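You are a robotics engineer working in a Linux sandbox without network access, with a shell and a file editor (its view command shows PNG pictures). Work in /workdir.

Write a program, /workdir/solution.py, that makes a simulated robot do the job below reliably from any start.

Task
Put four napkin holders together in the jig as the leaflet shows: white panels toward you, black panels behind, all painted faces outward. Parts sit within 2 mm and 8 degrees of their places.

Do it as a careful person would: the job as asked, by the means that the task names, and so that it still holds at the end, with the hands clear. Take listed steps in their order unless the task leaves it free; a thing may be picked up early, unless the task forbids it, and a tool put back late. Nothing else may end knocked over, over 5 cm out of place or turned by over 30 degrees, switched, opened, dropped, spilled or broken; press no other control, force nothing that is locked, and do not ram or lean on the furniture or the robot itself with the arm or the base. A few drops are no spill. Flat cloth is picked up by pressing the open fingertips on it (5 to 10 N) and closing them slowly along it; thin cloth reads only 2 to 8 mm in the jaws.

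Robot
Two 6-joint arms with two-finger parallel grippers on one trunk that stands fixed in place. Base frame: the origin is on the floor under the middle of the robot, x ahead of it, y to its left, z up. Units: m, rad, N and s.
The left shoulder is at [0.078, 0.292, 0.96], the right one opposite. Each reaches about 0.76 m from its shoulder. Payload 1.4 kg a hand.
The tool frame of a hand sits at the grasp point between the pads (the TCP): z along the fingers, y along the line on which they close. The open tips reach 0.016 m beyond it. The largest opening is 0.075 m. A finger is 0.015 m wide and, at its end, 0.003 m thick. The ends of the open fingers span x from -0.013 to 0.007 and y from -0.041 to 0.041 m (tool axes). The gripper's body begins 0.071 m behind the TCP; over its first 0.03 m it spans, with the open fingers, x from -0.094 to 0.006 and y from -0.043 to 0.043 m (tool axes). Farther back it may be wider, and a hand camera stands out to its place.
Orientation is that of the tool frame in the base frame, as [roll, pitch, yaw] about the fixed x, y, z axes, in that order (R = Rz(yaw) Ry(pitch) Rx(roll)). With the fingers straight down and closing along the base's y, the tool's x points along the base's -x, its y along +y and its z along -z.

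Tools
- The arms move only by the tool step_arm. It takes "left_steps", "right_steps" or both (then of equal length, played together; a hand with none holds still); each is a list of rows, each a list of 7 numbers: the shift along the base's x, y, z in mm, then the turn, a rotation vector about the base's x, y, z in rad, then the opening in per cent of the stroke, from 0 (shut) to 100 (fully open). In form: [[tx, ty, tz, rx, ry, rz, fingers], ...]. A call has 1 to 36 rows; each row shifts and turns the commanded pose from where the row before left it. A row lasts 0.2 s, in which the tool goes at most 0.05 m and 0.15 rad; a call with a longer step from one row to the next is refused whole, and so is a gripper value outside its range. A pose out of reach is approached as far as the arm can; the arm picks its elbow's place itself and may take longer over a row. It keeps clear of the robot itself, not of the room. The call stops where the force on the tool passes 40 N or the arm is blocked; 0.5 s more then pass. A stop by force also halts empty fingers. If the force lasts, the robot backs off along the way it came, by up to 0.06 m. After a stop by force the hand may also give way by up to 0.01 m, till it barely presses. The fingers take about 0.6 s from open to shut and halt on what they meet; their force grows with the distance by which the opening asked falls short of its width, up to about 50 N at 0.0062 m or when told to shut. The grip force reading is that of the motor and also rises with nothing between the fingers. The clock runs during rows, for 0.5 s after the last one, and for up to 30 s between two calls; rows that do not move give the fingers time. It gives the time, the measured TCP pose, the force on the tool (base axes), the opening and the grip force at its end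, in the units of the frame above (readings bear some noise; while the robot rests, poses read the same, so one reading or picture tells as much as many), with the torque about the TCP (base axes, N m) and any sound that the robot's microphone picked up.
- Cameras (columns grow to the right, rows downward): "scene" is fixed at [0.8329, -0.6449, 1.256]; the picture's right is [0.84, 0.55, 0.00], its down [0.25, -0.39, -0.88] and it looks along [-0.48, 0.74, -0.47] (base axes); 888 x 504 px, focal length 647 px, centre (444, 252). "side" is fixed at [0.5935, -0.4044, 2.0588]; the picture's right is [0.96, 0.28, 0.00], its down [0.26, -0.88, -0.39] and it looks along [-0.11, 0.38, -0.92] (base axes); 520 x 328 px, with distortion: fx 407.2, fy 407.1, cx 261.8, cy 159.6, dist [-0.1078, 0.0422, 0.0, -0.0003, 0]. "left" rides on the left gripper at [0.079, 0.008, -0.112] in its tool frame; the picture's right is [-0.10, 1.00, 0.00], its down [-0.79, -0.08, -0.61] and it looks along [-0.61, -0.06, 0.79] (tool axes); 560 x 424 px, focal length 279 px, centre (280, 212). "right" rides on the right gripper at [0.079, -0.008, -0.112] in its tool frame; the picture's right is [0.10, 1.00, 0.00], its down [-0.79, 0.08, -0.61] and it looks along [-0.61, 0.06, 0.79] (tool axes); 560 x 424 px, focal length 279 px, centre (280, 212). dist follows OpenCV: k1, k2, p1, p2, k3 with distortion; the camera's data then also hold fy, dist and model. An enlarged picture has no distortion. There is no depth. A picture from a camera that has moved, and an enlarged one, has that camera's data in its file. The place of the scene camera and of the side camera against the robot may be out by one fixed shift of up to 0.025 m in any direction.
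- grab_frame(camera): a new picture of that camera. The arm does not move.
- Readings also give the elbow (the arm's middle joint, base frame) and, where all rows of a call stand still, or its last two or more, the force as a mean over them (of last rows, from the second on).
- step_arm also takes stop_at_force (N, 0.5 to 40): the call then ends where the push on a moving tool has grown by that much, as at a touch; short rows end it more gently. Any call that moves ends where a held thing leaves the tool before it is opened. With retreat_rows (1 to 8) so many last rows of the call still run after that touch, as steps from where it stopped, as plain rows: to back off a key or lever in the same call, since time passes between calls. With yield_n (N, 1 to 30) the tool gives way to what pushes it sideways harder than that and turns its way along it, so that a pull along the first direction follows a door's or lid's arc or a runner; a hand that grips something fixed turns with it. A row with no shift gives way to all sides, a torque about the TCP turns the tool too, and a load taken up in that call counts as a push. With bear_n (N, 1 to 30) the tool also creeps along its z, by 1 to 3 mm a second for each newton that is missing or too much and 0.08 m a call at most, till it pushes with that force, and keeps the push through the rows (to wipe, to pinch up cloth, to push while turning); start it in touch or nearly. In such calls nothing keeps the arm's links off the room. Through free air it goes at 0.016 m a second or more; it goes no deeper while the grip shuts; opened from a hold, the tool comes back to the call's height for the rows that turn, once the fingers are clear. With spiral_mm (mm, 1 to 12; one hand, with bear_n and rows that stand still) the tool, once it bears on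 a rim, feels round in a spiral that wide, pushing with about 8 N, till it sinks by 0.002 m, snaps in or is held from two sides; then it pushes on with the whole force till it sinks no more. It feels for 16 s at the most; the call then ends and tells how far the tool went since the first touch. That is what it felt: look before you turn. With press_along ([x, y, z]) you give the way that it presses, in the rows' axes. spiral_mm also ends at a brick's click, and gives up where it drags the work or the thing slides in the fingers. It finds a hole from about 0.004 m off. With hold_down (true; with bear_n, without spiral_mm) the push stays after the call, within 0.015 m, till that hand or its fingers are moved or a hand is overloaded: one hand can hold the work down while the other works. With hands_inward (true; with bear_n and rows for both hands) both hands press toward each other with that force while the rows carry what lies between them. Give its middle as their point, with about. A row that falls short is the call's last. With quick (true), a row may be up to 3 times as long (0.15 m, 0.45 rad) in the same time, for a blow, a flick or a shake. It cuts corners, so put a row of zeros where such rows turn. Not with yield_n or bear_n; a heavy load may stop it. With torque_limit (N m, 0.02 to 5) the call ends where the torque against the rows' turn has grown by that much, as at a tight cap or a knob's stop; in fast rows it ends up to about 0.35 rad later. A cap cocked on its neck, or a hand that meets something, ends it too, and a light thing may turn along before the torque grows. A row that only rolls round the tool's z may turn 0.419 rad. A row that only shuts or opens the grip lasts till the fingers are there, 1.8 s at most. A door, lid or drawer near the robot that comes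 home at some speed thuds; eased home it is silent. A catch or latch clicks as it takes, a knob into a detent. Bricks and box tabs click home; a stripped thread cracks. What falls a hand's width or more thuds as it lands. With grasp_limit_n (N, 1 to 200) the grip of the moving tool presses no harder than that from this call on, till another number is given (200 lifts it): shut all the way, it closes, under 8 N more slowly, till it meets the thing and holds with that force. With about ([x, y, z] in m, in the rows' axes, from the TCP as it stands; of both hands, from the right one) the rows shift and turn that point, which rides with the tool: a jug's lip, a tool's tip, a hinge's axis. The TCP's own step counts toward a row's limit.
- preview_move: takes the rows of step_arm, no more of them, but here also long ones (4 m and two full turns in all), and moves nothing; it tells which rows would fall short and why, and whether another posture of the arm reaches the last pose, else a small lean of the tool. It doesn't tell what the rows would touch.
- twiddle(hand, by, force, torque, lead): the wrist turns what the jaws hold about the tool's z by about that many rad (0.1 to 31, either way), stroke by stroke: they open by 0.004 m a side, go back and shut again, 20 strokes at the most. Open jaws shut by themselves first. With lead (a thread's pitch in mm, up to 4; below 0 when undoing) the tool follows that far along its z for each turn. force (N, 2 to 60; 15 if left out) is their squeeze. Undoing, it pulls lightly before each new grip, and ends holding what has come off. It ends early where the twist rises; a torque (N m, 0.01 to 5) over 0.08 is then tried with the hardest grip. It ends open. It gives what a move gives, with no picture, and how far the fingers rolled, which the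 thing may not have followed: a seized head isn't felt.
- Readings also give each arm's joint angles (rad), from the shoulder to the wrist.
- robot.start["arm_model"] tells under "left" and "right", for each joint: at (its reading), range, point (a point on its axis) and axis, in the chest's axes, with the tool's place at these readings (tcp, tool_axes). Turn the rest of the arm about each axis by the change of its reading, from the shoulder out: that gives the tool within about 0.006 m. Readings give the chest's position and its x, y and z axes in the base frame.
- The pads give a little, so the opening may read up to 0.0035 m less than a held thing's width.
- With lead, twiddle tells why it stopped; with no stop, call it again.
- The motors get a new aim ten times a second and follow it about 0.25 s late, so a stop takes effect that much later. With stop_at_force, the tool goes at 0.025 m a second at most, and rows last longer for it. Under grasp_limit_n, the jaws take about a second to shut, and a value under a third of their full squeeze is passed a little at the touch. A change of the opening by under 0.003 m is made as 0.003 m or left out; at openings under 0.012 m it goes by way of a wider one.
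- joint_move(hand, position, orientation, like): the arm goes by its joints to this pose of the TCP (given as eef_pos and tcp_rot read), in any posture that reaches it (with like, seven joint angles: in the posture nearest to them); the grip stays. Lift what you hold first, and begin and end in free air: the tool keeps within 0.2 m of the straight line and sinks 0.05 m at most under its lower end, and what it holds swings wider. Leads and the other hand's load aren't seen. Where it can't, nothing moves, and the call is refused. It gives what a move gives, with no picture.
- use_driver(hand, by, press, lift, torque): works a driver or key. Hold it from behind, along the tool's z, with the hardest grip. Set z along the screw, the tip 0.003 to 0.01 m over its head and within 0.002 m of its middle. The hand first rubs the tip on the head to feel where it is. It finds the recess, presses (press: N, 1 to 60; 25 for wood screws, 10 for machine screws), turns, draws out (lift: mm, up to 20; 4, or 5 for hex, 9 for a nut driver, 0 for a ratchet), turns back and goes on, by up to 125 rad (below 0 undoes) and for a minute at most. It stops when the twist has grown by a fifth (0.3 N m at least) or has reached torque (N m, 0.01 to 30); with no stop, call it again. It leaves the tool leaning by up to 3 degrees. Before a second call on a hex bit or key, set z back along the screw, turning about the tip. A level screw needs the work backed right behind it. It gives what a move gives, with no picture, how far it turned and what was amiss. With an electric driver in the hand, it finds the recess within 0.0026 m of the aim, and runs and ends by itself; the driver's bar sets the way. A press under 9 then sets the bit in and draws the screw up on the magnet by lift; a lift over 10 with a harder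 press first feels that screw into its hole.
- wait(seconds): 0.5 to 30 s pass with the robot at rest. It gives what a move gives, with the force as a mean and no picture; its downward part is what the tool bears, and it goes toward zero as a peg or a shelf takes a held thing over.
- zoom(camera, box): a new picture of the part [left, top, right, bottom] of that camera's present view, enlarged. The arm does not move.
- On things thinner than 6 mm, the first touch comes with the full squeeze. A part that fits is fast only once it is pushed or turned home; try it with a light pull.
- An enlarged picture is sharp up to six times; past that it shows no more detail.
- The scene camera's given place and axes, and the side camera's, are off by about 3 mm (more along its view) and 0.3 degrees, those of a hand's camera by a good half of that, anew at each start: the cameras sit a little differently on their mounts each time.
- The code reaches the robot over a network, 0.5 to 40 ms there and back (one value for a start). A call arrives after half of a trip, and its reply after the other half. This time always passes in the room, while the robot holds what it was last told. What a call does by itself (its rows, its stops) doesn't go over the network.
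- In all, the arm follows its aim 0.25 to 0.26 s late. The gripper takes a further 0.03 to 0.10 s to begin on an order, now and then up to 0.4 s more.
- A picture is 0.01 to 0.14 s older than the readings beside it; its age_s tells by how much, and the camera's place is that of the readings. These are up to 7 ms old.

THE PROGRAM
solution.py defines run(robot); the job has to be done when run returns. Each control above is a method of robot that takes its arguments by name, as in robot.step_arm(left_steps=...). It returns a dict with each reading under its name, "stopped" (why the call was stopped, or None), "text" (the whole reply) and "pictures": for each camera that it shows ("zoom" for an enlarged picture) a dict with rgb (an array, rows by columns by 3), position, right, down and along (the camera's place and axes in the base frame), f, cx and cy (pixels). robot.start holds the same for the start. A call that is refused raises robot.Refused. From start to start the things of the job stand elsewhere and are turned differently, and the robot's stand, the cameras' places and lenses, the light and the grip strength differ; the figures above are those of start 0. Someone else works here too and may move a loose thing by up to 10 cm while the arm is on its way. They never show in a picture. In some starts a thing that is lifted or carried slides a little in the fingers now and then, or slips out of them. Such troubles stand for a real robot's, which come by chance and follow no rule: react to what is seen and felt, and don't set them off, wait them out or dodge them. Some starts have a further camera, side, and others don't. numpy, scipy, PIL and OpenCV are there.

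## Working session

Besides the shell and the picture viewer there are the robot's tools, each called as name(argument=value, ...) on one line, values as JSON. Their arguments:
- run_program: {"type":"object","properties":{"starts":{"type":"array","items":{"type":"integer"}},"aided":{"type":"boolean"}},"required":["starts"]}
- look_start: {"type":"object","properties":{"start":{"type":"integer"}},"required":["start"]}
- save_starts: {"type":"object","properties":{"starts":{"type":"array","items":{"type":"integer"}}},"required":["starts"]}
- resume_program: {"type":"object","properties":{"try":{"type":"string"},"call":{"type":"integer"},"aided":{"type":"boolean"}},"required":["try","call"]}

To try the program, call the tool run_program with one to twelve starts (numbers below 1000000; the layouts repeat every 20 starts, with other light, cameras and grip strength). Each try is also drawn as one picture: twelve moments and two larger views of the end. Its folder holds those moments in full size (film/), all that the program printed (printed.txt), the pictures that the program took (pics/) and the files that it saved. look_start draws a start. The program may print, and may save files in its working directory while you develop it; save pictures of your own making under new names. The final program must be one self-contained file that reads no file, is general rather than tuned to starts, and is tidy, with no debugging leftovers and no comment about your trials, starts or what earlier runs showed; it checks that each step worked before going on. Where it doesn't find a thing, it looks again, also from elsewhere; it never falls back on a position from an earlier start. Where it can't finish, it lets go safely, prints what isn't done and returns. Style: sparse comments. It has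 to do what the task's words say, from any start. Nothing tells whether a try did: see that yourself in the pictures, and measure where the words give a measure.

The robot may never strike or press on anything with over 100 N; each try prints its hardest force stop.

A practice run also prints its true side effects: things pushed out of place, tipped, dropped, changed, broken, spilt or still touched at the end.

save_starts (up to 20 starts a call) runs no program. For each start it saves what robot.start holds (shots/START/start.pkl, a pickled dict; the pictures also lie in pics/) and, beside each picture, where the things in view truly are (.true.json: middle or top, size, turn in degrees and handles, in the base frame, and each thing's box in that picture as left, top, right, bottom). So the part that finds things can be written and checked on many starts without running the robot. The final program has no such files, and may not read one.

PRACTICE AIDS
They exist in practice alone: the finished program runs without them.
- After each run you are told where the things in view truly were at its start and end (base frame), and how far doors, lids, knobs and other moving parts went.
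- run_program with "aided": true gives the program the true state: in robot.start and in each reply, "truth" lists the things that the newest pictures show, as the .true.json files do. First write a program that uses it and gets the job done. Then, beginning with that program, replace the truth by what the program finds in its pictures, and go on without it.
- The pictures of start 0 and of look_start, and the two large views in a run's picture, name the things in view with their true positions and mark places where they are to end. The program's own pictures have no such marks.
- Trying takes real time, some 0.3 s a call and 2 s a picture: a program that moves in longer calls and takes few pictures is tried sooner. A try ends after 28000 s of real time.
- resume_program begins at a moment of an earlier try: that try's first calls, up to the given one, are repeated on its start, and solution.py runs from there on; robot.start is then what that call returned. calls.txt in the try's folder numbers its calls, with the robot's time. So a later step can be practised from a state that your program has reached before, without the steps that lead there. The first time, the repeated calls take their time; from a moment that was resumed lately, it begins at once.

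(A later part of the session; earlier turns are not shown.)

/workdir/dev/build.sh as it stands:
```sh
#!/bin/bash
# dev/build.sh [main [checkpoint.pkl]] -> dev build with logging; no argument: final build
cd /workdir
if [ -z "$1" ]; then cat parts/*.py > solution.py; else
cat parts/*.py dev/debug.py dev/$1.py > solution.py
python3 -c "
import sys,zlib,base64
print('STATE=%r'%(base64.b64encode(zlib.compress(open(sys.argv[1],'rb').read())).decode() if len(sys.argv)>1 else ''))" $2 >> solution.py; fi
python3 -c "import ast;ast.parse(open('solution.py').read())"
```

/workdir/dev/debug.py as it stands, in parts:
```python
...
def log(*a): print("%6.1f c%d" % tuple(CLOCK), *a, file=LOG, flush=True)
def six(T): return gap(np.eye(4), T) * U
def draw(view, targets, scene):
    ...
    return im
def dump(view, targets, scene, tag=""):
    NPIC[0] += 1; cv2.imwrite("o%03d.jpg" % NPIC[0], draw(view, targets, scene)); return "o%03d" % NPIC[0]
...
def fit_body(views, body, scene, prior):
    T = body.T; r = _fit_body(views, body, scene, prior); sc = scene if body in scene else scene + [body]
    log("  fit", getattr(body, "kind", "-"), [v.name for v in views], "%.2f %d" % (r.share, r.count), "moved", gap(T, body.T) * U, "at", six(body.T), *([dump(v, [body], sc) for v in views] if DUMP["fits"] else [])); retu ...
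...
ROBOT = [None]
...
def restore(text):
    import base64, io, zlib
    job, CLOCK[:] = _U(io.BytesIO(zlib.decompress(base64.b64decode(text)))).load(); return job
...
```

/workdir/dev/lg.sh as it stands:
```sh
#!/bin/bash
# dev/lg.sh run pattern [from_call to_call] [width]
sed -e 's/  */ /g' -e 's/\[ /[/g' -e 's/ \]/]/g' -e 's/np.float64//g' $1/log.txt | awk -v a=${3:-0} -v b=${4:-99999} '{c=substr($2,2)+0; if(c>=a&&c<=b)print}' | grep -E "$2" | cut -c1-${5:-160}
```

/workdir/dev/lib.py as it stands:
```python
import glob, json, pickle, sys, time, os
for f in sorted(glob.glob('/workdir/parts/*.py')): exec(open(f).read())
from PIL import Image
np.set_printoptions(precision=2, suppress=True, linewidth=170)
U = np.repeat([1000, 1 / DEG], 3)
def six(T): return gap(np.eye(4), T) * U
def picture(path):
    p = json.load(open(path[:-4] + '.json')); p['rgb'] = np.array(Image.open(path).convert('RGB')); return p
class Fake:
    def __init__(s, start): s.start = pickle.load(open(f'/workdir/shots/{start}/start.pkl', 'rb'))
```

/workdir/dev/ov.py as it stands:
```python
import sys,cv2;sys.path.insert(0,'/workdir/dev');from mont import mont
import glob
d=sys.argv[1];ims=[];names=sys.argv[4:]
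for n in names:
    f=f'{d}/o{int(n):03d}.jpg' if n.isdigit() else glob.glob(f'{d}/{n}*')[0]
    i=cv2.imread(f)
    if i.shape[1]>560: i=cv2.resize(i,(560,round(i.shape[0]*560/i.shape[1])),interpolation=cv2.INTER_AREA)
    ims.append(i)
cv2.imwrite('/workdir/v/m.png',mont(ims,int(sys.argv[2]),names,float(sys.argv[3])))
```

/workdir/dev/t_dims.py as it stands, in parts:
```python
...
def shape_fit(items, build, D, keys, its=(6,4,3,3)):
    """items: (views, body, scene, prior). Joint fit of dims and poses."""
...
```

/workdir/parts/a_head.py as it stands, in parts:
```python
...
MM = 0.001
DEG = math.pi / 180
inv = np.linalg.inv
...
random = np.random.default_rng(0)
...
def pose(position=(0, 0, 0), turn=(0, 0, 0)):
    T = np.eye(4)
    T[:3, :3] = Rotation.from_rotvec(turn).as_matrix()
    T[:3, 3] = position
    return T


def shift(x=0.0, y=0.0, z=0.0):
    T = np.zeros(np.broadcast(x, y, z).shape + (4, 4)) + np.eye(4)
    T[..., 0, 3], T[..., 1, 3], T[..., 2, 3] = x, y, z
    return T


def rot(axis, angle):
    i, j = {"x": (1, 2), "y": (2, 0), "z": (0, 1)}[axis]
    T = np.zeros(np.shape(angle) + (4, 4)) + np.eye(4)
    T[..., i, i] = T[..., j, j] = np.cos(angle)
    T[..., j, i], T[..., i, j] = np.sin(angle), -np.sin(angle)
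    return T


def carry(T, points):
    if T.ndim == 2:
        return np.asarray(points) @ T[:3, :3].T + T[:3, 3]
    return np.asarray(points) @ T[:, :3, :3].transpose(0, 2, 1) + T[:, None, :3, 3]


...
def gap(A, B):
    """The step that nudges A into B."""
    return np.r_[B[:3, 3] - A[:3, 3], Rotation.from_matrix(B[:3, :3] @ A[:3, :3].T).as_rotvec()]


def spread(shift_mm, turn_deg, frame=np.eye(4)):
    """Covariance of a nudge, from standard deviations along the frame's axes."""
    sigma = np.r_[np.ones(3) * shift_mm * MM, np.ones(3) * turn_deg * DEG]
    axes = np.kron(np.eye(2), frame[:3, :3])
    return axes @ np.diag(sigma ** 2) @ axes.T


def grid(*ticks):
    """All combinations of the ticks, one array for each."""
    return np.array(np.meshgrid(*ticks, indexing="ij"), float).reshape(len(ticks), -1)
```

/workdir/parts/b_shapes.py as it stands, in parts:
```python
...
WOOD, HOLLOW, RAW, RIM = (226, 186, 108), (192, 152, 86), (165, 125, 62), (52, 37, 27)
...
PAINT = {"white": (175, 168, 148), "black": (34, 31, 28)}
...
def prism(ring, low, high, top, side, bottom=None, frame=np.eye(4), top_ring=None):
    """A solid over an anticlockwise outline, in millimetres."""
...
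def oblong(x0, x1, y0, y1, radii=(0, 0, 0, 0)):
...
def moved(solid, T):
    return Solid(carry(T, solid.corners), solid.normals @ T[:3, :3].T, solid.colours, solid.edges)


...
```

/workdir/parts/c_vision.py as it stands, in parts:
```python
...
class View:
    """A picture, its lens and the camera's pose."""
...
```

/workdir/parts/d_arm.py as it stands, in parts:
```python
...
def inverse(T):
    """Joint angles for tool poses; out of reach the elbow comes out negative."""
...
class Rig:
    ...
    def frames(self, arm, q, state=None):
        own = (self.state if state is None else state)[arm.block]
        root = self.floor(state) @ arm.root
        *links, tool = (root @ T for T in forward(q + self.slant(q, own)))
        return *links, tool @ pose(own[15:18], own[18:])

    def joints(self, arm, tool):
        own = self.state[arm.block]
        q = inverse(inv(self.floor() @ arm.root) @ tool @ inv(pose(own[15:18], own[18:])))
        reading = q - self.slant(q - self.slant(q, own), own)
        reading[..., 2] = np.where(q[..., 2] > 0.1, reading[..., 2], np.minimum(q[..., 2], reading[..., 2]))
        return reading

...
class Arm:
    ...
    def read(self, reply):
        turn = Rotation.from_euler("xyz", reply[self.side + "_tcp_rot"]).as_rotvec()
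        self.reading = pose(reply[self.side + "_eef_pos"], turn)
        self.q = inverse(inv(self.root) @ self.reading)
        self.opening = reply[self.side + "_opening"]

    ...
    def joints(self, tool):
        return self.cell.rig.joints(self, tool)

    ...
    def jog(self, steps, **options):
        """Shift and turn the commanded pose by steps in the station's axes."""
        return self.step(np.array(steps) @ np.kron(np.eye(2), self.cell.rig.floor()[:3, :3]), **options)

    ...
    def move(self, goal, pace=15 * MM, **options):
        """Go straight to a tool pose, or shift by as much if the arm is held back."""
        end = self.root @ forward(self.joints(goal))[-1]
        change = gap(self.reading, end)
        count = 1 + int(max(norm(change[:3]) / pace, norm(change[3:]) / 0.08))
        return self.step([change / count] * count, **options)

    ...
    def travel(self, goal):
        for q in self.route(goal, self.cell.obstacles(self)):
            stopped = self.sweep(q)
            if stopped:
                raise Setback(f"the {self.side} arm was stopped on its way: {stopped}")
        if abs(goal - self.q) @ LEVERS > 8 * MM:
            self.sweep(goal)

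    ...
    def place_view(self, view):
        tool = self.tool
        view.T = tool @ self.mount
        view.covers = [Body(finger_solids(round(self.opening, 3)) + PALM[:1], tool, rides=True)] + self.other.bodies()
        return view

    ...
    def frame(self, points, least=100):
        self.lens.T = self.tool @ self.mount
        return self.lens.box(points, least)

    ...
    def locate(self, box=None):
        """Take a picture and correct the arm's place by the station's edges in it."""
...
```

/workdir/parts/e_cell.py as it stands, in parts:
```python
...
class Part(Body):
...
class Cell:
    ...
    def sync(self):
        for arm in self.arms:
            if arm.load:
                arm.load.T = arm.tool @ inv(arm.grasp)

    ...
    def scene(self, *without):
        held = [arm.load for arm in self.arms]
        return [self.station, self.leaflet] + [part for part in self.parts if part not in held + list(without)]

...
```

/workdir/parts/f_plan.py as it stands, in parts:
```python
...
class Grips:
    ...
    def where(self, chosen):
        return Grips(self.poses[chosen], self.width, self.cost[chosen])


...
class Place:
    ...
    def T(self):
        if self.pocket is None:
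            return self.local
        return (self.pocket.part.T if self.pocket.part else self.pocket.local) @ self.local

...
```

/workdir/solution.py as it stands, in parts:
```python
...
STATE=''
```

```bash
cd /workdir; dev/lg.sh runs/012_start18 " cam [a-z0-9]+ " | cut -c1-80 | awk '{print $4,$5,$6,$7,$8,$9,$10,$11,$12}' | awk '$2<0.6 || ($4+0)^2>16 || substr($4,2)^2+$5^2+$6^2>12' | head -30;  dev/lg.sh runs/012_start18 "TEXT|FINAL|bear|INSERT|STAGE|SETBACK|STOP" 0 999 420
```

```text
s1 0.85 348 [0.34 0.28 -7.3 0. 0.16 -0.03]
l6 0.86 336 [14.91 14.78 -7.48 0.35 2.51 1.63]
r13 0.97 264 [-0.15 12.63 0.35 -0.54 1.6 -3.35]
r15 0.99 270 [-1.88 -1.85 2.35 -0.06 -0.26 0.04]
r18 0.84 195 [-4.18 0.35 0.76 0.09 0.31 0.36]
l193 0.84 92 [-5.81 0.73 -0.02 -0.12 0.48 0.14]
r232z 0.95 134 [-3.57 0.39 1.03 0.05 0.07 0.55]
 99.0 c51 INSERT right base
 124.6 c61 r 3 cmd [0. 0. 0. 0. 0. 0.] got [0.7 -0.3 -6. 0.7 1.1 -0.3] F [1. 3. 9.] open 48.8 {'bear_n': 12, 'spiral_mm': 3, 'press_along': [0, 0, -1]}
 124.6 c61 TEXT ... [0.698, -3.491] the right tool went since the first touch: [-0.0001, -0.0003, -0.0022] chest position: [0.0, 0.0001, 0.96] chest axes: [[1.0, 0.0, 0.0001], [0.0, 1.0, -0.0001], [-0.0001, 0.0001, 1.0]]
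 127.8 c66 FINAL err [0.35 0.02 0.18 -0.15 -0.26 -0.03]
 158.7 c98 INSERT right base
 191.9 c117 r 3 cmd [0. 0. 0. 0. 0. 0.] got [1.2 -0.6 -4.3 0.3 1. 1.5] F [-1. -2. 8.] open 48.8 {'bear_n': 12, 'spiral_mm': 3, 'press_along': [0, 0, -1]}
 191.9 c117 TEXT ... [3.665, -0.524] the right tool went since the first touch: [0.0003, -0.0014, -0.0011] chest position: [0.0, 0.0001, 0.96] chest axes: [[1.0, 0.0, 0.0001], [0.0, 1.0, -0.0001], [-0.0001, 0.0001, 1.0]]
 195.2 c122 FINAL err [-0.01 0.49 2.04 4.49 0.11 0.86]
 220.2 c144 INSERT right base
 251.9 c159 r 3 cmd [0. 0. 0. 0. 0. 0.] got [-0.8 -1.6 -9. 0. -4. 1.1] F [-4. 3. 11.] open 48.8 {'bear_n': 12, 'spiral_mm': 3, 'press_along': [0, 0, -1]}
 251.9 c159 TEXT ... : [0.349, -3.84] the right tool went since the first touch: [-0.0009, 0.0003, -0.0052] chest position: [0.0, 0.0002, 0.96] chest axes: [[1.0, 0.0, 0.0001], [0.0, 1.0, -0.0002], [-0.0001, 0.0002, 1.0]]
 255.3 c164 FINAL err [-0.63 -0.46 0.11 0. -0.13 -0.01]
 288.6 c188 STAGE left
 334.5 c218 INSERT right base
 364.2 c231 r 3 cmd [0. 0. 0. 0. 0. 0.] got [3.3 1. -5.9 -1. -0.2 -1.4] F [-5. -0. 9.] open 48.9 {'bear_n': 12, 'spiral_mm': 3, 'press_along': [0, 0, -1]}
 364.2 c231 TEXT ... [3.491, -0.524] the right tool went since the first touch: [-0.0003, 0.0, 0.0002] chest position: [-0.0001, 0.0001, 0.96] chest axes: [[1.0, 0.0, 0.0003], [0.0, 1.0, -0.0002], [-0.0003, 0.0002, 1.0]]
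 367.6 c236 FINAL err [-0.04 -0.06 0.35 -0.06 -0.05 -0.63]
 391.4 c257 INSERT right black
 447.0 c287 r 3 cmd [0. 0. 0. 0. 0. 0.] got [1.9 0.3 -3.7 0.2 1.6 0.5] F [-1. -2. 9.] open 3.2 {'bear_n': 12, 'spiral_mm': 3, 'press_along': [0, 0, -1]}
 447.0 c287 TEXT ... .84, -0.349] the right tool went since the first touch: [-0.0002, -0.0001, 0.0003] chest position: [-0.0001, 0.0001, 0.96] chest axes: [[1.0, 0.0, 0.0002], [0.0, 1.0, -0.0001], [-0.0002, 0.0001, 1.0]]
```

```bash
cd /workdir && dev/lg.sh runs/012_start18 "LOOK|cmd" 108 122 130;  dev/lg.sh runs/012_start18 "." 236 293 150 | grep -v " cam r" | grep -v "fit base"
```

```text
 170.5 c108 LOOK err [0.54 -0.72 10.89 -0.09 -0.09 -0.02]
 171.4 c109 r 1 cmd [-0.5 0.7 -5.2 0.1 0.1 0.] got [-0.9 0.6 -4. 0. -0. 0.] F [0. -1. -0.] open 48.8 
 171.4 c110 LOOK err [-0.62 -0.05 7.2 -0.22 -0.19 -0.01]
 172.4 c111 r 1 cmd [0.7 0. -1.4 0.2 0.2 0.] got [0.8 0.8 -1.8 0.3 -0.1 0.] F [-0. 1. -0.] open 48.8 
 172.4 c112 LOOK err [-0.09 0.67 5.21 0.14 -0.26 0.02]
 173.4 c113 r 1 cmd [0.2 -0.6 0.6 -0.1 0.3 -0.] got [0.5 -1.8 -0.3 -0.1 0.3 -0.1] F [-0. 2. -1.] open 48.8 
 173.4 c114 LOOK err [-0.72 -1.4 4.97 0.06 0.04 0.04]
 174.3 c115 r 1 cmd [0.7 1.4 0.9 -0.1 -0. -0.] got [0. 2.5 1.3 0.2 -0. -0.1] F [-0. -2. 0.] open 48.8 
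 174.3 c116 LOOK err [-0.89 1.21 6.44 0.28 -0.01 0.03]
 191.9 c117 r 3 cmd [0. 0. 0. 0. 0. 0.] got [1.2 -0.6 -4.3 0.3 1. 1.5] F [-1. -2. 8.] open 48.8 {'bear_n': 12, 'spiral_mm': 3, 'pr
 191.9 c118 LOOK err [0.05 1.24 3.26 1.35 0.06 1.4]
 193.5 c119 r 3 cmd [0. 0. 0. 0. 0. 0.] got [1.5 -2.2 -2.3 -0.2 -0.3 0.6] F [0. -1. 1.] open 58.7 
 195.2 c120 r 6 cmd [-1.5 2.2 47.8 0.2 0.3 -0.6] got [-0.5 1.4 45.7 -0.2 -0.5 -1.6] F [0. 0. -2.] open 58.7 
 367.6 c236 FINAL err [-0.04 -0.06 0.35 -0.06 -0.05 -0.63]
 367.6 c236 PICK right black [230. 72. 11.5 0. 0. 0.] -0.5369802913587369 [0. 0. 57. 0. 142.5 0.]
 367.6 c236 CHECKPOINT
 367.6 c236 PICK right black 
 369.5 c237 r 3 cmd [0. 0. 0. 0. 0. 0.] got [0.7 0.1 0.1 -0.1 0.1 0.1] F [1. 1. -0.] open 22.9 
 379.3 c239 r 44 cmd [292.6 10.3 100.1 57.4 -25.9 -168.6] got [293.5 19. 100.4 56.7 -1. -169.8] F [-1. -3. -1.] open 22.9 
 380.3 c240 r 2 cmd [0. -1.1 -0.8 0.4 -0.2 -0.3] got [0.1 -1.7 -2.8 0.2 -0. -0.4] F [1. 3. 1.] open 22.9 
 380.3 c242 fit black ['r242z'] 0.57 77 moved [-0.21 0.18 -0.02 -0.12 0.02 -0.14] at [229.79 72.18 11.48 -0.12 0.02 -0.14] o174
 381.8 c243 r 4 cmd [2. 1.5 -53.1 0.4 -0.2 0.] got [2.4 1. -49.7 0.8 -0.2 -0.1] F [-0. 0. 0.] open 22.9 
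 381.8 c245 fit black ['r245z'] 0.49 54 moved [-0.57 0.19 -0.02 -0.15 -0.03 -0.08] at [229.43 72.19 11.48 -0.15 -0.03 -0.08] o176
 382.7 c246 r 1 cmd [-0.9 -1. -3.7 -0.5 0.2 0.1] got [0.3 -1.6 -4.1 -0.3 0. -0.1] F [-0. 1. 1.] open 22.9 
 382.7 c248 fit black ['r248z'] 0.52 56 moved [-0.88 0.21 -0.06 -0.09 -0.04 -0.05] at [229.12 72.21 11.44 -0.09 -0.04 -0.05] o178
 385.0 c249 r 8 cmd [-0.7 1. -39.5 -0.2 0.2 0.2] got [-2.2 0.1 -38.7 -0.2 0.1 0.1] F [0. 1. 1.] open 22.9 {'stop_at_force': 20}
 385.8 c251 r 1 cmd [-1.2 1.5 -0.6 0. 0.1 0.3] got [0.2 1. -0.3 0.1 -0.1 0.4] F [-0. 0. 0.] open 22.9 {'stop_at_force': 20}
 386.7 c253 r 1 cmd [-1.6 0.5 -0.2 -0.1 0.2 -0.1] got [-2.9 0.4 -0.3 -0.4 0.1 -0.] F [-0. -3. 0.] open 22.9 {'stop_at_force': 20}
 388.1 c255 r 3 cmd [0. 0. 0. 0. 0. 0.] got [-0. 0.1 -0.2 0.1 0.2 0.1] F [0. 1. 1.] open 3.2 
 389.6 c256 r 5 cmd [-0.1 -0.2 18.1 0. -0. 0.] got [1.2 0.7 16.6 -0. 0. -0.1] F [-0. -1. 0.] open 3.2 
 391.4 c257 r 6 cmd [-1.6 -1.9 78.6 0. -0. 0.1] got [-2.5 -2.3 75.9 -0.2 0.1 -0.] F [0. -0. -1.] open 3.2 
 391.4 c257 HOLD right [-0.94 0. 56.51 -0. 142.75 -0.] [(0.7943667523283562)]
 391.4 c257 CHECKPOINT
 391.4 c257 INSERT right black
 402.2 c259 r 49 cmd [-290.9 0.7 7. -3.3 59.9 172.1] got [-291.2 -4.2 11.8 -0.2 0.9 179.4] F [0. -4. -1.] open 3.2 
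 403.1 c260 r 2 cmd [0. -0.3 -2.8 0.1 0.2 0.] got [-0.5 0.3 -1.3 -0. -0. 0.] F [0. -0. 0.] open 3.2 
 404.8 c262 r 5 cmd [-0.3 1.2 -66.9 0.2 0.2 0.] got [1. -1.1 -68.9 0.2 0.2 -0.] F [-0. -4. -0.] open 3.2 
 418.7 c264 l 64 cmd [582.4 146. -194. 38.4 -30.6 8.2] got [577.1 152.4 -193.6 39.6 -30.9 15.2] F [1. -0. 1.] open 58.8 
 419.6 c265 l 2 cmd [2.1 -0.4 -1.4 0.2 0. 0.2] got [1.5 -2.3 -0.6 0.3 -0.1 0.3] F [1. 0. 1.] open 58.8 
 419.6 c266 cam l266 0.88 168 [-1.15 0.2 -1.46 -0.32 0.02 -0.32] o183
 419.6 c268 cam l268z 0.91 167 [-0.76 0.09 -1.43 0.23 -0.1 -0.1] o185
 419.6 c268 fit black ['r267z', 'l268z'] 0.74 241 moved [-0.66 -0.45 -0.19 -0.12 0.15 -0.41] at [-64.91 64.14 45.35 0.04 0.4 179.09] o188 o189
 419.6 c268 LOOK err [-0.87 -1.79 27.7 -0.26 0.02 -0.34]
 421.3 c269 r 1 cmd [0.8 1.6 -14.5 0.2 -0. 0.3] got [0.2 1.8 -12.8 0.1 0.1 0.3] F [-0. -3. -0.] open 3.2 
 421.3 c271 cam l271z 0.90 169 [-0.32 0.08 -0.38 0.06 -0.02 -0.05] o191
 421.3 c271 fit black ['r270z', 'l271z'] 0.71 236 moved [-0.32 0.07 -0.52 0.03 -0.11 -0.18] at [-65.48 65.97 32.4 -0.01 0.13 179.3] o194 o195
 421.3 c271 LOOK err [-1.41 0.16 14.84 -0.11 -0.02 -0.06]
 422.7 c272 r 1 cmd [1.4 -0.3 -1.6 0.1 0. 0.1] got [1.6 -0.5 -2.1 0. 0. -0.] F [-1. -4. -0.] open 3.2 
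 422.7 c274 cam l274z 0.97 171 [-0.19 -0.23 -0.09 0.05 -0.04 -0.03] o197
 422.7 c274 fit black ['r273z', 'l274z'] 0.70 236 moved [-0.06 0.01 0.06 -0.03 0.05 0.04] at [-64.44 65.51 30.29 0.05 0.12 179.44] o200 o201
 422.7 c274 LOOK err [-0.5 -0.33 12.72 -0.13 0.02 0.06]
 424.1 c275 r 1 cmd [0.5 0.2 -5.5 0.1 -0. -0.1] got [-0.1 0.8 -6.6 0.5 0. 0.] F [0. 3. 0.] open 3.2 
 424.1 c277 cam l277z 0.96 156 [-0.12 -0.16 0. 0.05 -0.1 -0.02] o203
 424.1 c277 fit black ['r276z', 'l277z'] 0.58 195 moved [0.01 -0.12 -0.03 0.05 -0.13 0.16] at [-64.05 66.28 23.45 -0.06 -0.62 179.58] o206 o207
 424.1 c277 fit black ['r276z', 'l277z'] 0.58 195 moved [0.01 -0.12 -0.02 0.06 -0.12 0.16] at [-64.05 66.28 23.45 -0.05 -0.64 179.59] o208 o209
 424.1 c277 fit black ['r276z', 'l277z'] 0.58 195 moved [0.03 -0.13 -0. 0.07 -0.16 0.18] at [-64.03 66.27 23.48 -0.11 -0.65 179.6] o210 o211
 424.1 c277 LOOK err [-0.27 0.56 5.89 0.29 0.08 0.08]
 426.3 c278 r 1 cmd [0.2 -0.3 1.4 -0.3 -0.1 -0.1] got [0.2 1.4 2.8 -0.3 -0. 0.] F [0. 4. -1.] open 3.2 
 426.3 c280 cam l280z 0.92 148 [-0.18 -0.04 -0.26 0.03 -0.06 -0.05] o213
 426.3 c280 fit black ['r279z', 'l280z'] 0.65 221 moved [-0.06 -0.13 -0.44 -0.02 -0.07 0.12] at [-64.12 67.42 25.4 0.04 -0.09 179.6] o216 o217
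 426.3 c280 LOOK err [-0.33 1.68 7.81 0.01 0. 0.21]
 427.7 c281 r 1 cmd [0.3 -1.6 -0.5 -0. -0. -0.2] got [-0.2 -2.4 -2.4 -0.3 0.1 0.] F [-0. 5. -0.] open 3.2 
 427.7 c283 cam l283z 0.91 144 [-0.24 -0.05 -0.17 0.02 -0.04 -0.04] o219
 427.7 c283 fit black ['r282z', 'l283z'] 0.66 222 moved [0.16 0.04 0.51 0.05 -0.11 -0.] at [-64.17 64.66 23.39 0.01 0.38 179.58] o222 o223
 427.7 c283 LOOK err [-0.27 -1.19 5.84 -0.27 -0.02 0.16]
 429.1 c284 r 1 cmd [0.3 0.9 1.5 0.3 0. -0.2] got [1.2 0.3 1.1 0.4 -0.1 -0.4] F [-0. 1. -0.] open 3.2 
 429.1 c286 cam l286z 0.91 145 [-0.5 -0.14 -0.2 0.02 -0.01 -0.02] o225
 429.1 c286 fit black ['r285z', 'l286z'] 0.65 217 moved [0.05 0.04 -0.06 0.03 -0.07 -0.01] at [-63.14 65.62 24.64 -0.13 -0.38 179.23] o228 o229
 429.1 c286 LOOK err [0.78 -0.3 7.09 0.2 -0.08 -0.15]
 447.0 c287 r 3 cmd [0. 0. 0. 0. 0. 0.] got [1.9 0.3 -3.7 0.2 1.6 0.5] F [-1. -2. 9.] open 3.2 {'bear_n': 12, 'spiral_mm': 3, 'press_along': [0, 0, -1
 447.0 c287 TEXT ... .84, -0.349] the right tool went since the first touch: [-0.0002, -0.0001, 0.0003] chest position: [-0.0001, 0.0001, 0.96] chest 
 447.0 c289 cam l289z 0.89 143 [-0.23 -0.47 -0.08 0.01 -0.03 -0.05] o231
 447.0 c289 fit black ['r288z', 'l289z'] 0.58 195 moved [1.22 -0.04 0.35 -0.09 -0.92 -0.05] at [-62.89 66.72 23.09 1.3 -0.84 179.71] o234 o235
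 447.0 c289 fit black ['r288z', 'l289z'] 0.55 185 moved [1.26 -0.02 0.4 -0.07 -1.1 -0.07] at [-62.84 66.74 23.14 1.02 -0.87 179.7] o236 o237
 447.0 c289 fit black ['r288z', 'l289z'] 0.59 197 moved [1.37 -0.03 0.36 -0.08 -1.03 -0.05] at [-62.74 66.73 23.1 1.13 -0.85 179.72] o238 o239
 447.0 c289 LOOK err [-0.07 0.68 5.24 0.6 1.71 0.2]
 449.3 c290 r 3 cmd [0. 0. 0. 0. 0. 0.] got [2.1 -0.9 -5.6 -0.6 -1. 0.1] F [-0. -1. -0.] open 12.2 
 451.2 c291 r 7 cmd [-2.1 0.6 50.9 0.6 1. -0.1] got [0.8 2.4 47.3 0.9 0.3 -0.6] F [0. 4. 0.] open 12.2 
 451.2 c293 fit black ['r293z'] 0.18 21 moved [0.24 1.07 -0.23 -5.1 0.57 -3.33] at [-60.77 66.38 16.9 2.06 7.72 176.37] o241
 451.2 c293 fit black ['r293z'] 0.18 28 moved [3.24 1.47 -1.67 -4.32 9.13 -3.24] at [-57.77 66.77 15.46 15.25 6.54 175.86] o242
```

```bash
cd /workdir && python3 dev/ov.py runs/012_start18 2 1.0 228 229 234 235 176 241
```

```text
(no output)
```

View /workdir/v/m.png

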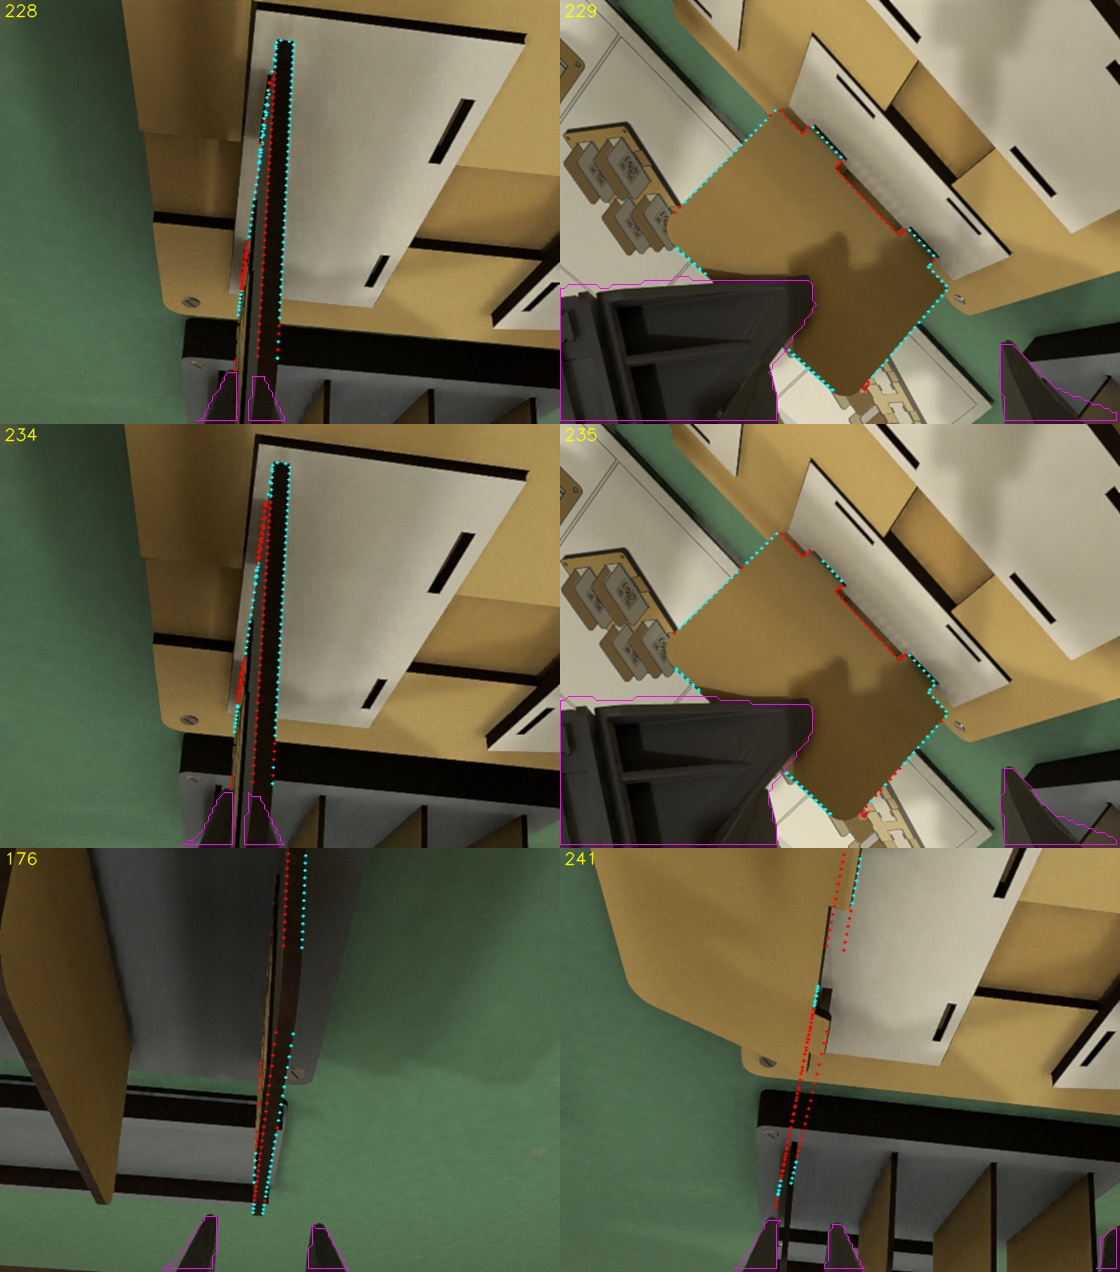

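```bash
cd /workdir && cat > dev/main_x.py <<'EOF'
def run(robot):
    ROBOT[0]=robot; job=restore(STATE); cell=job.cell; arm=cell.arms[1]; place=job.slots[0]
    arm.travel(arm.joints(shift(z=.095)@place.T@arm.grasp)); arm.locate()
    arm.move(shift(z=.022)@place.T@arm.grasp); arm.locate()
    spots = carry(place.T, grid((-0.06, 0.06), (-0.03, 0.03), (-0.005, 0.02)).T)
    def J():
        q=arm.q; T=cell.rig.frames(arm,q)[-1]
        return np.array([gap(T,cell.rig.frames(arm,q+1e-5*e)[-1])/1e-5 for e in np.eye(6)]).T
    Jm=J(); up=np.linalg.solve(Jm,[0,0,.001,0,0,0]); print("q",arm.q/DEG,"per mm up",up/DEG)
    sign=np.where(up>=0,1,-1)
    rng=np.random.default_rng(1); at=np.zeros(6); T0=arm.tool; R0=arm.reading; q0=arm.q; out={}
    def path(kind):
        if kind=="plain": return [np.zeros(6)]
        if kind=="plainwait": return [np.zeros(6)]*8
        if kind.startswith("lead"):
            d=Jm@(sign*np.maximum(abs(up*5),np.array([.6,.6,.6,.8,1.2,1.2])*DEG)); n=3 if kind=="lead" else 8
            return [d/2,d,d]+[d*k/n for k in range(n)][::-1]
        if kind=="dither":
            d=Jm@(sign*np.array([.5,.5,.6,.8,1.2,1.2])*DEG)
            return [d*(1-k/12)*(-1)**k for k in range(13)]
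        if kind=="dither2":
            d=Jm@(sign*np.array([.5,.5,.6,.8,1.2,1.2])*DEG)
            return [d*(1-k/24)*np.sin(k*np.pi/2) for k in range(1,25)]
    for kind in ("plain","plainwait","lead","leadslow","dither","dither2"):
        E=[];ER=[];EQ=[]
        for k in range(9):
            goal=np.r_[rng.uniform(-1.2,1.2,3)*MM,rng.uniform(-.3,.3,3)*DEG]
            arm.jog(np.diff([at]+[goal+p for p in path(kind)],axis=0)); at=goal
            arm.locate(arm.frame(spots,260))
            E.append((gap(T0,arm.tool)-goal)*U); EQ.append((arm.q-q0-np.linalg.solve(Jm,goal))/DEG); ER.append((Jm@(arm.q-q0)-goal)*U)
        E,ER,EQ=map(np.array,(E,ER,EQ)); out[kind]=E,ER,EQ
        print(kind,"true",E.mean(0).round(1),E.std(0),"read",ER.std(0)[:3],"q",EQ.std(0))
    pickle.dump(out,open("x.pkl","wb"))
EOF
dev/build.sh main_x runs/012_start18/k0257.pkl
```

```text
(no output)
```

resume_program(try="012_start18", call=257)

```text
start 18: the program ran to its end; ended at 555 s after 114 calls; force stops 0; side effects: nh back3 is still touched; picture: runs/013_start18/film.png
truly, at the start (base frame, m): white panel middle [0.393, -0.07, 0.783], turned -90.0 degrees; white panel middle [0.441, -0.07, 0.783], turned -90.0 degrees; white panel middle [0.489, -0.07, 0.783], turned -90.0 degrees; white panel middle [0.537, -0.07, 0.783], turned -90.0 degrees; white base middle [0.419, 0.075, 0.758], turned -88.0 degrees; white base middle [0.623, -0.012, 0.743], turned -46.0 degrees; black panel middle [0.392, -0.53, 0.783], turned -90.0 degrees; black panel middle [0.44, -0.53, 0.783], turned -90.0 degrees; black panel middle [0.488, -0.53, 0.783], turned -90.0 degrees; black panel middle [0.536, -0.53, 0.783], turned -90.0 degrees; white base middle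 [0.394, -0.76, 0.751], turned -106.0 degrees; white base middle [0.499, -0.385, 0.759], turned 121.0 degrees
truly, at the end (base frame, m): white panel middle [0.393, -0.07, 0.783], turned -90.0 degrees; white panel middle [0.441, -0.07, 0.783], turned -90.0 degrees; white panel middle [0.489, -0.07, 0.783], turned -90.0 degrees; white panel middle [0.537, -0.07, 0.783], turned -90.0 degrees; white base middle [0.42, -0.236, 0.757], turned -89.0 degrees; white base middle [0.511, -0.236, 0.755], turned -91.0 degrees; black panel middle [0.392, -0.53, 0.783], turned -90.0 degrees; black panel middle [0.44, -0.53, 0.783], turned -90.0 degrees; black panel middle [0.488, -0.53, 0.783], turned -90.0 degrees; black panel middle [0.531, -0.233, 0.814], turned 89.0 degrees; white base middle [0.511, -0.364, 0.755], turned -90.0 degrees; white base middle [0.419, -0.364, 0.755], turned 90.0 degrees; leaflet middle [0.742, -0.298, 0.873], turned -94.0 degrees
q [  0.23  50.1   53.56  75.41 -36.45 -91.97] per mm up [ 0.   -0.07 -0.11  0.18  0.    0.  ]
plain true [-0.2  1.2  0.4  0.3  0.1  0.2] [0.66 0.65 0.93 0.17 0.15 0.1 ] read [0.5  0.55 0.89] q [0.07 0.26 0.51 0.45 0.17 0.19]
plainwait true [-0.5  1.3  0.2  0.3  0.2  0.3] [0.65 0.72 0.98 0.19 0.1  0.13] read [0.31 0.66 0.81] q [0.03 0.15 0.32 0.24 0.11 0.1 ]
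lead true [-1.7  2.   1.7  0.2 -0.2  0.1] [0.66 0.55 0.72 0.06 0.13 0.12] read [0.71 0.45 0.55] q [0.08 0.12 0.23 0.21 0.12 0.22]
leadslow true [-2.   2.   3.4  0.1 -0.2  0.3] [0.56 0.46 1.09 0.11 0.08 0.15] read [0.53 0.42 0.95] q [0.07 0.19 0.5  0.5  0.09 0.21]
dither true [-0.6  1.8  4.1  0.1  0.1  0.3] [0.78 0.82 0.76 0.11 0.09 0.12] read [0.55 0.74 0.59] q [0.08 0.14 0.35 0.28 0.11 0.15]
dither2 true [-0.6  1.5  4.   0.1  0.1  0.3] [0.43 0.58 0.36 0.12 0.07 0.14] read [0.38 0.57 0.34] q [0.06 0.22 0.48 0.41 0.08 0.21]
```

```bash
cd /workdir; python3 - <<'EOF'
import pickle,numpy as np
np.set_printoptions(precision=1,suppress=True,linewidth=170)
o=pickle.load(open('runs/013_start18/x.pkl','rb'))
rng=np.random.default_rng(1)
for k,(E,ER,EQ) in o.items():
    G=[]
    for i in range(9): G.append(rng.uniform(-1.2,1.2,3)); rng.uniform(size=3)
    G=np.array(G)
    print(k)
    for a in range(3): print('  ','uvz'[a],'goal',G[:,a],'true',E[:,a],'read',ER[:,a])
EOF
```

```text
plain
   u goal [ 0.   0.8 -0.4 -0.7  1.1  0.  -1.1  0.2 -0.8] true [-0.1 -0.6  0.4  0.4 -1.6 -0.3  0.6 -0.6  0.4] read [ 0.3 -0.1 -0.4 -0.2 -1.  -1.4 -0.4 -0.9 -0.1]
   v goal [ 1.1 -0.2  0.7 -0.6  0.5 -0.9  0.1 -0.6  0.8] true [-0.3  1.6  0.9  1.1  1.3  1.7  1.4  1.6  2.1] read [-0.3  1.3  0.7  0.8  1.   1.3  1.1  1.4  1.7]
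   z goal [-0.9  0.1 -0.5  0.6  0.1  0.3 -0.1  0.8  0.4] true [-1.7  1.   1.2 -0.5  1.2  0.4  1.2  0.   0.9] read [-1.8  1.   1.2 -0.6  0.5  0.6  1.  -0.   0.8]
plainwait
   u goal [-0.7 -0.5 -0.7  0.9  0.8  0.8  0.5 -0.9  0.9] true [-0.2 -0.4  0.3 -1.1 -1.  -1.  -0.7  0.9 -0.9] read [-0.2  0.  -0.6 -0.3 -0.2 -0.8 -0.8 -0.8 -0.7]
   v goal [-1.  -1.2  0.3 -0.2  0.9 -1.  -0.8  0.3  0.3] true [0.8 0.  1.  2.3 1.7 0.5 1.8 1.2 2.2] read [0.9 0.2 0.7 2.1 1.9 0.7 1.6 1.  2. ]
   z goal [ 0.9  0.3  0.7  0.2  0.4  0.8 -0.2 -0.3  0.7] true [-1.2 -1.2  0.3  1.4  0.9 -0.6  1.5 -0.2  0.7] read [-1.2 -1.   0.2  1.1  0.8 -0.5  1.  -0.2  0.5]
lead
   u goal [ 1.2  0.5  0.2 -0.9  1.1  0.5  0.   1.1 -0.7] true [-1.3 -1.1 -1.8 -1.2 -1.2 -1.1 -2.4 -2.3 -3. ] read [-0.9 -0.4 -1.  -0.5 -0.4 -0.1 -2.1 -1.5 -2.1]
   v goal [-0.6 -0.9  0.8 -0.7  0.7  0.   0.7 -0.2 -0.3] true [1.4 2.7 2.2 2.  0.9 1.5 2.2 2.6 2. ] read [1.5 2.4 2.3 2.  1.3 1.5 2.2 2.7 2.3]
   z goal [-0.6 -0.3  0.5 -0.5  0.7 -1.  -0.5 -0.5 -0.6] true [0.4 1.8 2.9 1.7 0.6 1.8 1.7 2.3 1.7] read [0.7 1.5 2.5 1.3 0.8 1.6 1.7 2.1 1.7]
leadslow
   u goal [ 0.3 -0.7 -0.3  0.6  1.2 -0.3 -0.9  0.9 -1. ] true [-2.5 -2.7 -2.2 -1.6 -1.2 -1.9 -1.7 -1.4 -2.8] read [-1.7 -1.6 -1.4 -0.8 -0.4 -1.4 -1.  -0.4 -1.8]
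   v goal [ 0.5  1.2  0.  -0.1 -0.6  0.6 -0.7  0.6  1.1] true [1.3 1.2 2.4 2.  2.4 2.  2.4 2.5 1.8] read [1.4 1.3 2.6 2.  2.5 2.1 2.3 2.4 2. ]
   z goal [ 0.1  0.6 -1.2 -0.7  0.8 -1.1  0.1  0.2  0.1] true [1.7 2.1 2.9 2.6 3.5 3.7 5.  4.5 4.6] read [1.7 2.1 2.8 2.2 3.2 3.5 4.4 4.1 4.2]
dither
   u goal [-1.1 -0.8 -1.1  1.1 -0.9 -0.5 -0.2 -0.7  0.8] true [-2.1 -1.  -0.8  0.9 -0.2 -1.3 -0.5 -0.4 -0.5] read [-1.5 -1.7 -0.9 -0.5 -1.  -1.8 -2.4 -1.2 -1.1]
   v goal [-0.8  0.  -0.8  0.7 -0.3 -1.   0.4 -0.2 -1.1] true [-0.   2.6  2.1  2.4  2.5  2.1  1.2  2.4  1.3] read [0.2 2.6 2.1 2.3 2.4 2.  1.1 2.2 1.3]
   z goal [ 0.4 -0.9 -0.7  0.4 -1.   0.6 -0.8 -0.1 -1. ] true [2.6 3.9 4.4 5.2 4.3 4.6 3.  4.6 3.9] read [3.  3.9 4.1 4.9 4.  4.6 3.2 4.4 4. ]
dither2
   u goal [-0.9  1.   0.3  0.4  0.3 -0.5  1.1  0.3 -1. ] true [-1.  -0.5 -0.5 -0.4 -0.1 -0.1 -1.4 -1.  -0.7] read [-1.4 -0.9 -0.7 -1.4 -0.2 -1.4 -1.1 -1.  -1.3]
   v goal [-0.3  0.3  0.3  0.5  1.1  0.1 -0.1 -0.6 -1.1] true [2.4 1.9 2.1 0.9 1.5 1.8 0.6 0.9 1.6] read [2.5 2.  2.1 0.7 1.7 1.7 0.8 1.1 1.4]
   z goal [-0.4 -0.9 -1.1 -0.8 -0.4  0.1  0.8 -0.2 -0.7] true [4.3 4.3 4.5 4.1 4.2 4.2 3.6 3.4 3.6] read [4.1 4.1 4.3 3.7 4.  3.8 3.3 3.4 3.5]
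```

```bash
cd /workdir && ls runs/012_start18/pics | grep png | tail -22 | tr '\n' ' '; python3 - <<'EOF'
import cv2,glob,numpy as np
fs=sorted(glob.glob('runs/012_start18/pics/*zoom.png'))
a=cv2.imread(fs[-14]);b=cv2.imread(fs[-15]);print(fs[-14],fs[-15])
c=cv2.imread(fs[-16]);d=cv2.imread(fs[-17])
cv2.imwrite('v/m.png',np.hstack([c,d]))
EOF
```

```text
283_right.png 285_right.png 292_right.png 298_left.png 299_zoom.png 300_zoom.png 302_zoom.png 303_zoom.png 305_zoom.png 306_zoom.png 308_zoom.png 309_zoom.png 311_zoom.png 312_zoom.png 314_zoom.png 315_zoom.png 317_zoom.png 318_zoom.png 321_zoom.png 322_zoom.png 325_right.png 326_zoom.png runs/012_start18/pics/303_zoom.png runs/012_start18/pics/302_zoom.png
```

View /workdir/v/m.png

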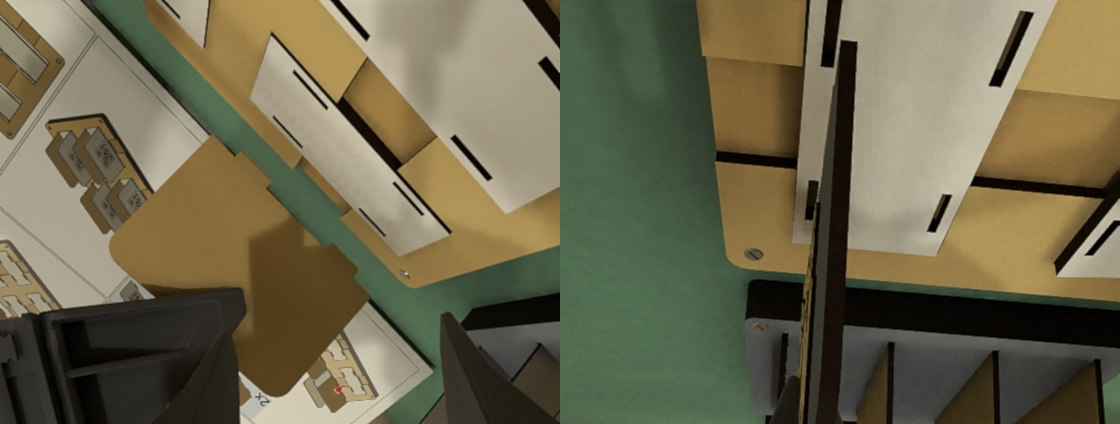

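```bash
cd /workdir && cat >> dev/lib.py <<'EOF'
class Loader(pickle.Unpickler):
    def persistent_load(self, k): return None if k == "robot" else globals()[k]
def _noview(d):
    v = View.__new__(View); v.__dict__.update(d); v.covers = []; v.rgb = np.zeros((v.size[1], v.size[0], 3), np.float32); return v
def checkpoint(path): return Loader(open(path, 'rb')).load()[0]
def replay(cell, arm, path, locate=True):
    v = View(picture(path)); q = inverse(inv(arm.root) @ v.stated @ inv(inv(arm.reading0) @ arm.lens.stated)); cell.rig.moved(arm, q - arm.q); arm.q = q
    cell.shoot = lambda *a: v; cell.sync()
    return arm.locate() if locate else arm.place_view(v)
def prepare(cell, start):
    s = Fake(start % 20).start
    for arm in cell.arms: arm.reading0 = pose(s[arm.side + '_eef_pos'], Rotation.from_euler('xyz', s[arm.side + '_tcp_rot']).as_rotvec())
EOF
cat > dev/t_dims2.py <<'EOF'
__name__='x'
exec(open('dev/t_dims.py').read())
run='runs/012_start18'; job=checkpoint(run+'/k0257.pkl'); cell=job.cell; prepare(cell,18); L,R=cell.arms
def panel(D):
    up=rot('x',90*DEG); t=D['T']/2
    tabs=[prism(oblong(x-D['TL']/2,x+D['TL']/2,-D['TH'],0),-t,t,RAW,RAW,RAW,up) for x in(-D['TX'],D['TX'])]
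    return [prism(oblong(-D['L']/2,D['L']/2,0,D['H'],(D['R'],D['R'],0,0)),-t,t,PAINT['black'],RIM,RAW,up)]+tabs
items=[]
for a in (299,302,305,314):
    replay(cell,L,f'{run}/pics/298_left.png') if a==299 else 0
    v1=replay(cell,R,f'{run}/pics/{a}_zoom.png'); v2=replay(cell,L,f'{run}/pics/{a+1}_zoom.png')
    b=Part('black',R.load.T); r=fit_body([v1,v2],b,cell.scene(),spread(1.5,1)); print(r.share,r.count,six(b.T))
    items.append(([v1,v2],b,cell.scene(),spread(1,1)))
D=dict(L=100,H=68.8,T=3,R=8,TL=18,TH=5.3,TX=28)
shape_fit(items,panel,D,list(D))
for it in items: print(six(it[1].T))
exec(open('dev/debug.py').read().split('def dump')[0].split('def six(T)')[1].split('\n',1)[1])
ims=[draw(v,[it[1]],it[2]+[it[1]]) for it in (items[0],items[-1]) for v in it[0]]
cv2.imwrite('v/m.png',np.hstack([ims[1],ims[3]]))
EOF
python3 dev/t_dims2.py
```

```text
0.7292307692307692 237 [-64.89  64.13  45.43   0.17   0.33 179.11]
0.7203647416413373 237 [-65.4   65.99  32.63   0.13   0.18 179.29]
0.7018072289156626 233 [-64.25  65.51  30.46   0.12   0.1  179.47]
0.6607142857142857 222 [-64.08  64.61  23.39   0.13   0.4  179.58]
0.16 {'L': 99.94, 'H': 68.86, 'T': 2.85, 'R': 8.0, 'TL': 17.86, 'TH': 5.03, 'TX': 28.05}
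0.15 {'L': 99.94, 'H': 68.89, 'T': 2.83, 'R': 8.0, 'TL': 17.9, 'TH': 5.09, 'TX': 28.08}
0.14 {'L': 99.95, 'H': 68.9, 'T': 2.82, 'R': 8.0, 'TL': 17.87, 'TH': 5.05, 'TX': 28.07}
0.15 {'L': 99.95, 'H': 68.9, 'T': 2.82, 'R': 8.0, 'TL': 17.88, 'TH': 5.06, 'TX': 28.06}
[-64.89  64.34  45.32   0.06   0.17 178.83]
[-65.42  66.07  32.55   0.15   0.02 179.16]
[-64.24  65.62  30.34   0.06  -0.08 179.32]
[-64.08  64.77  23.24   0.11   0.22 179.37]
```

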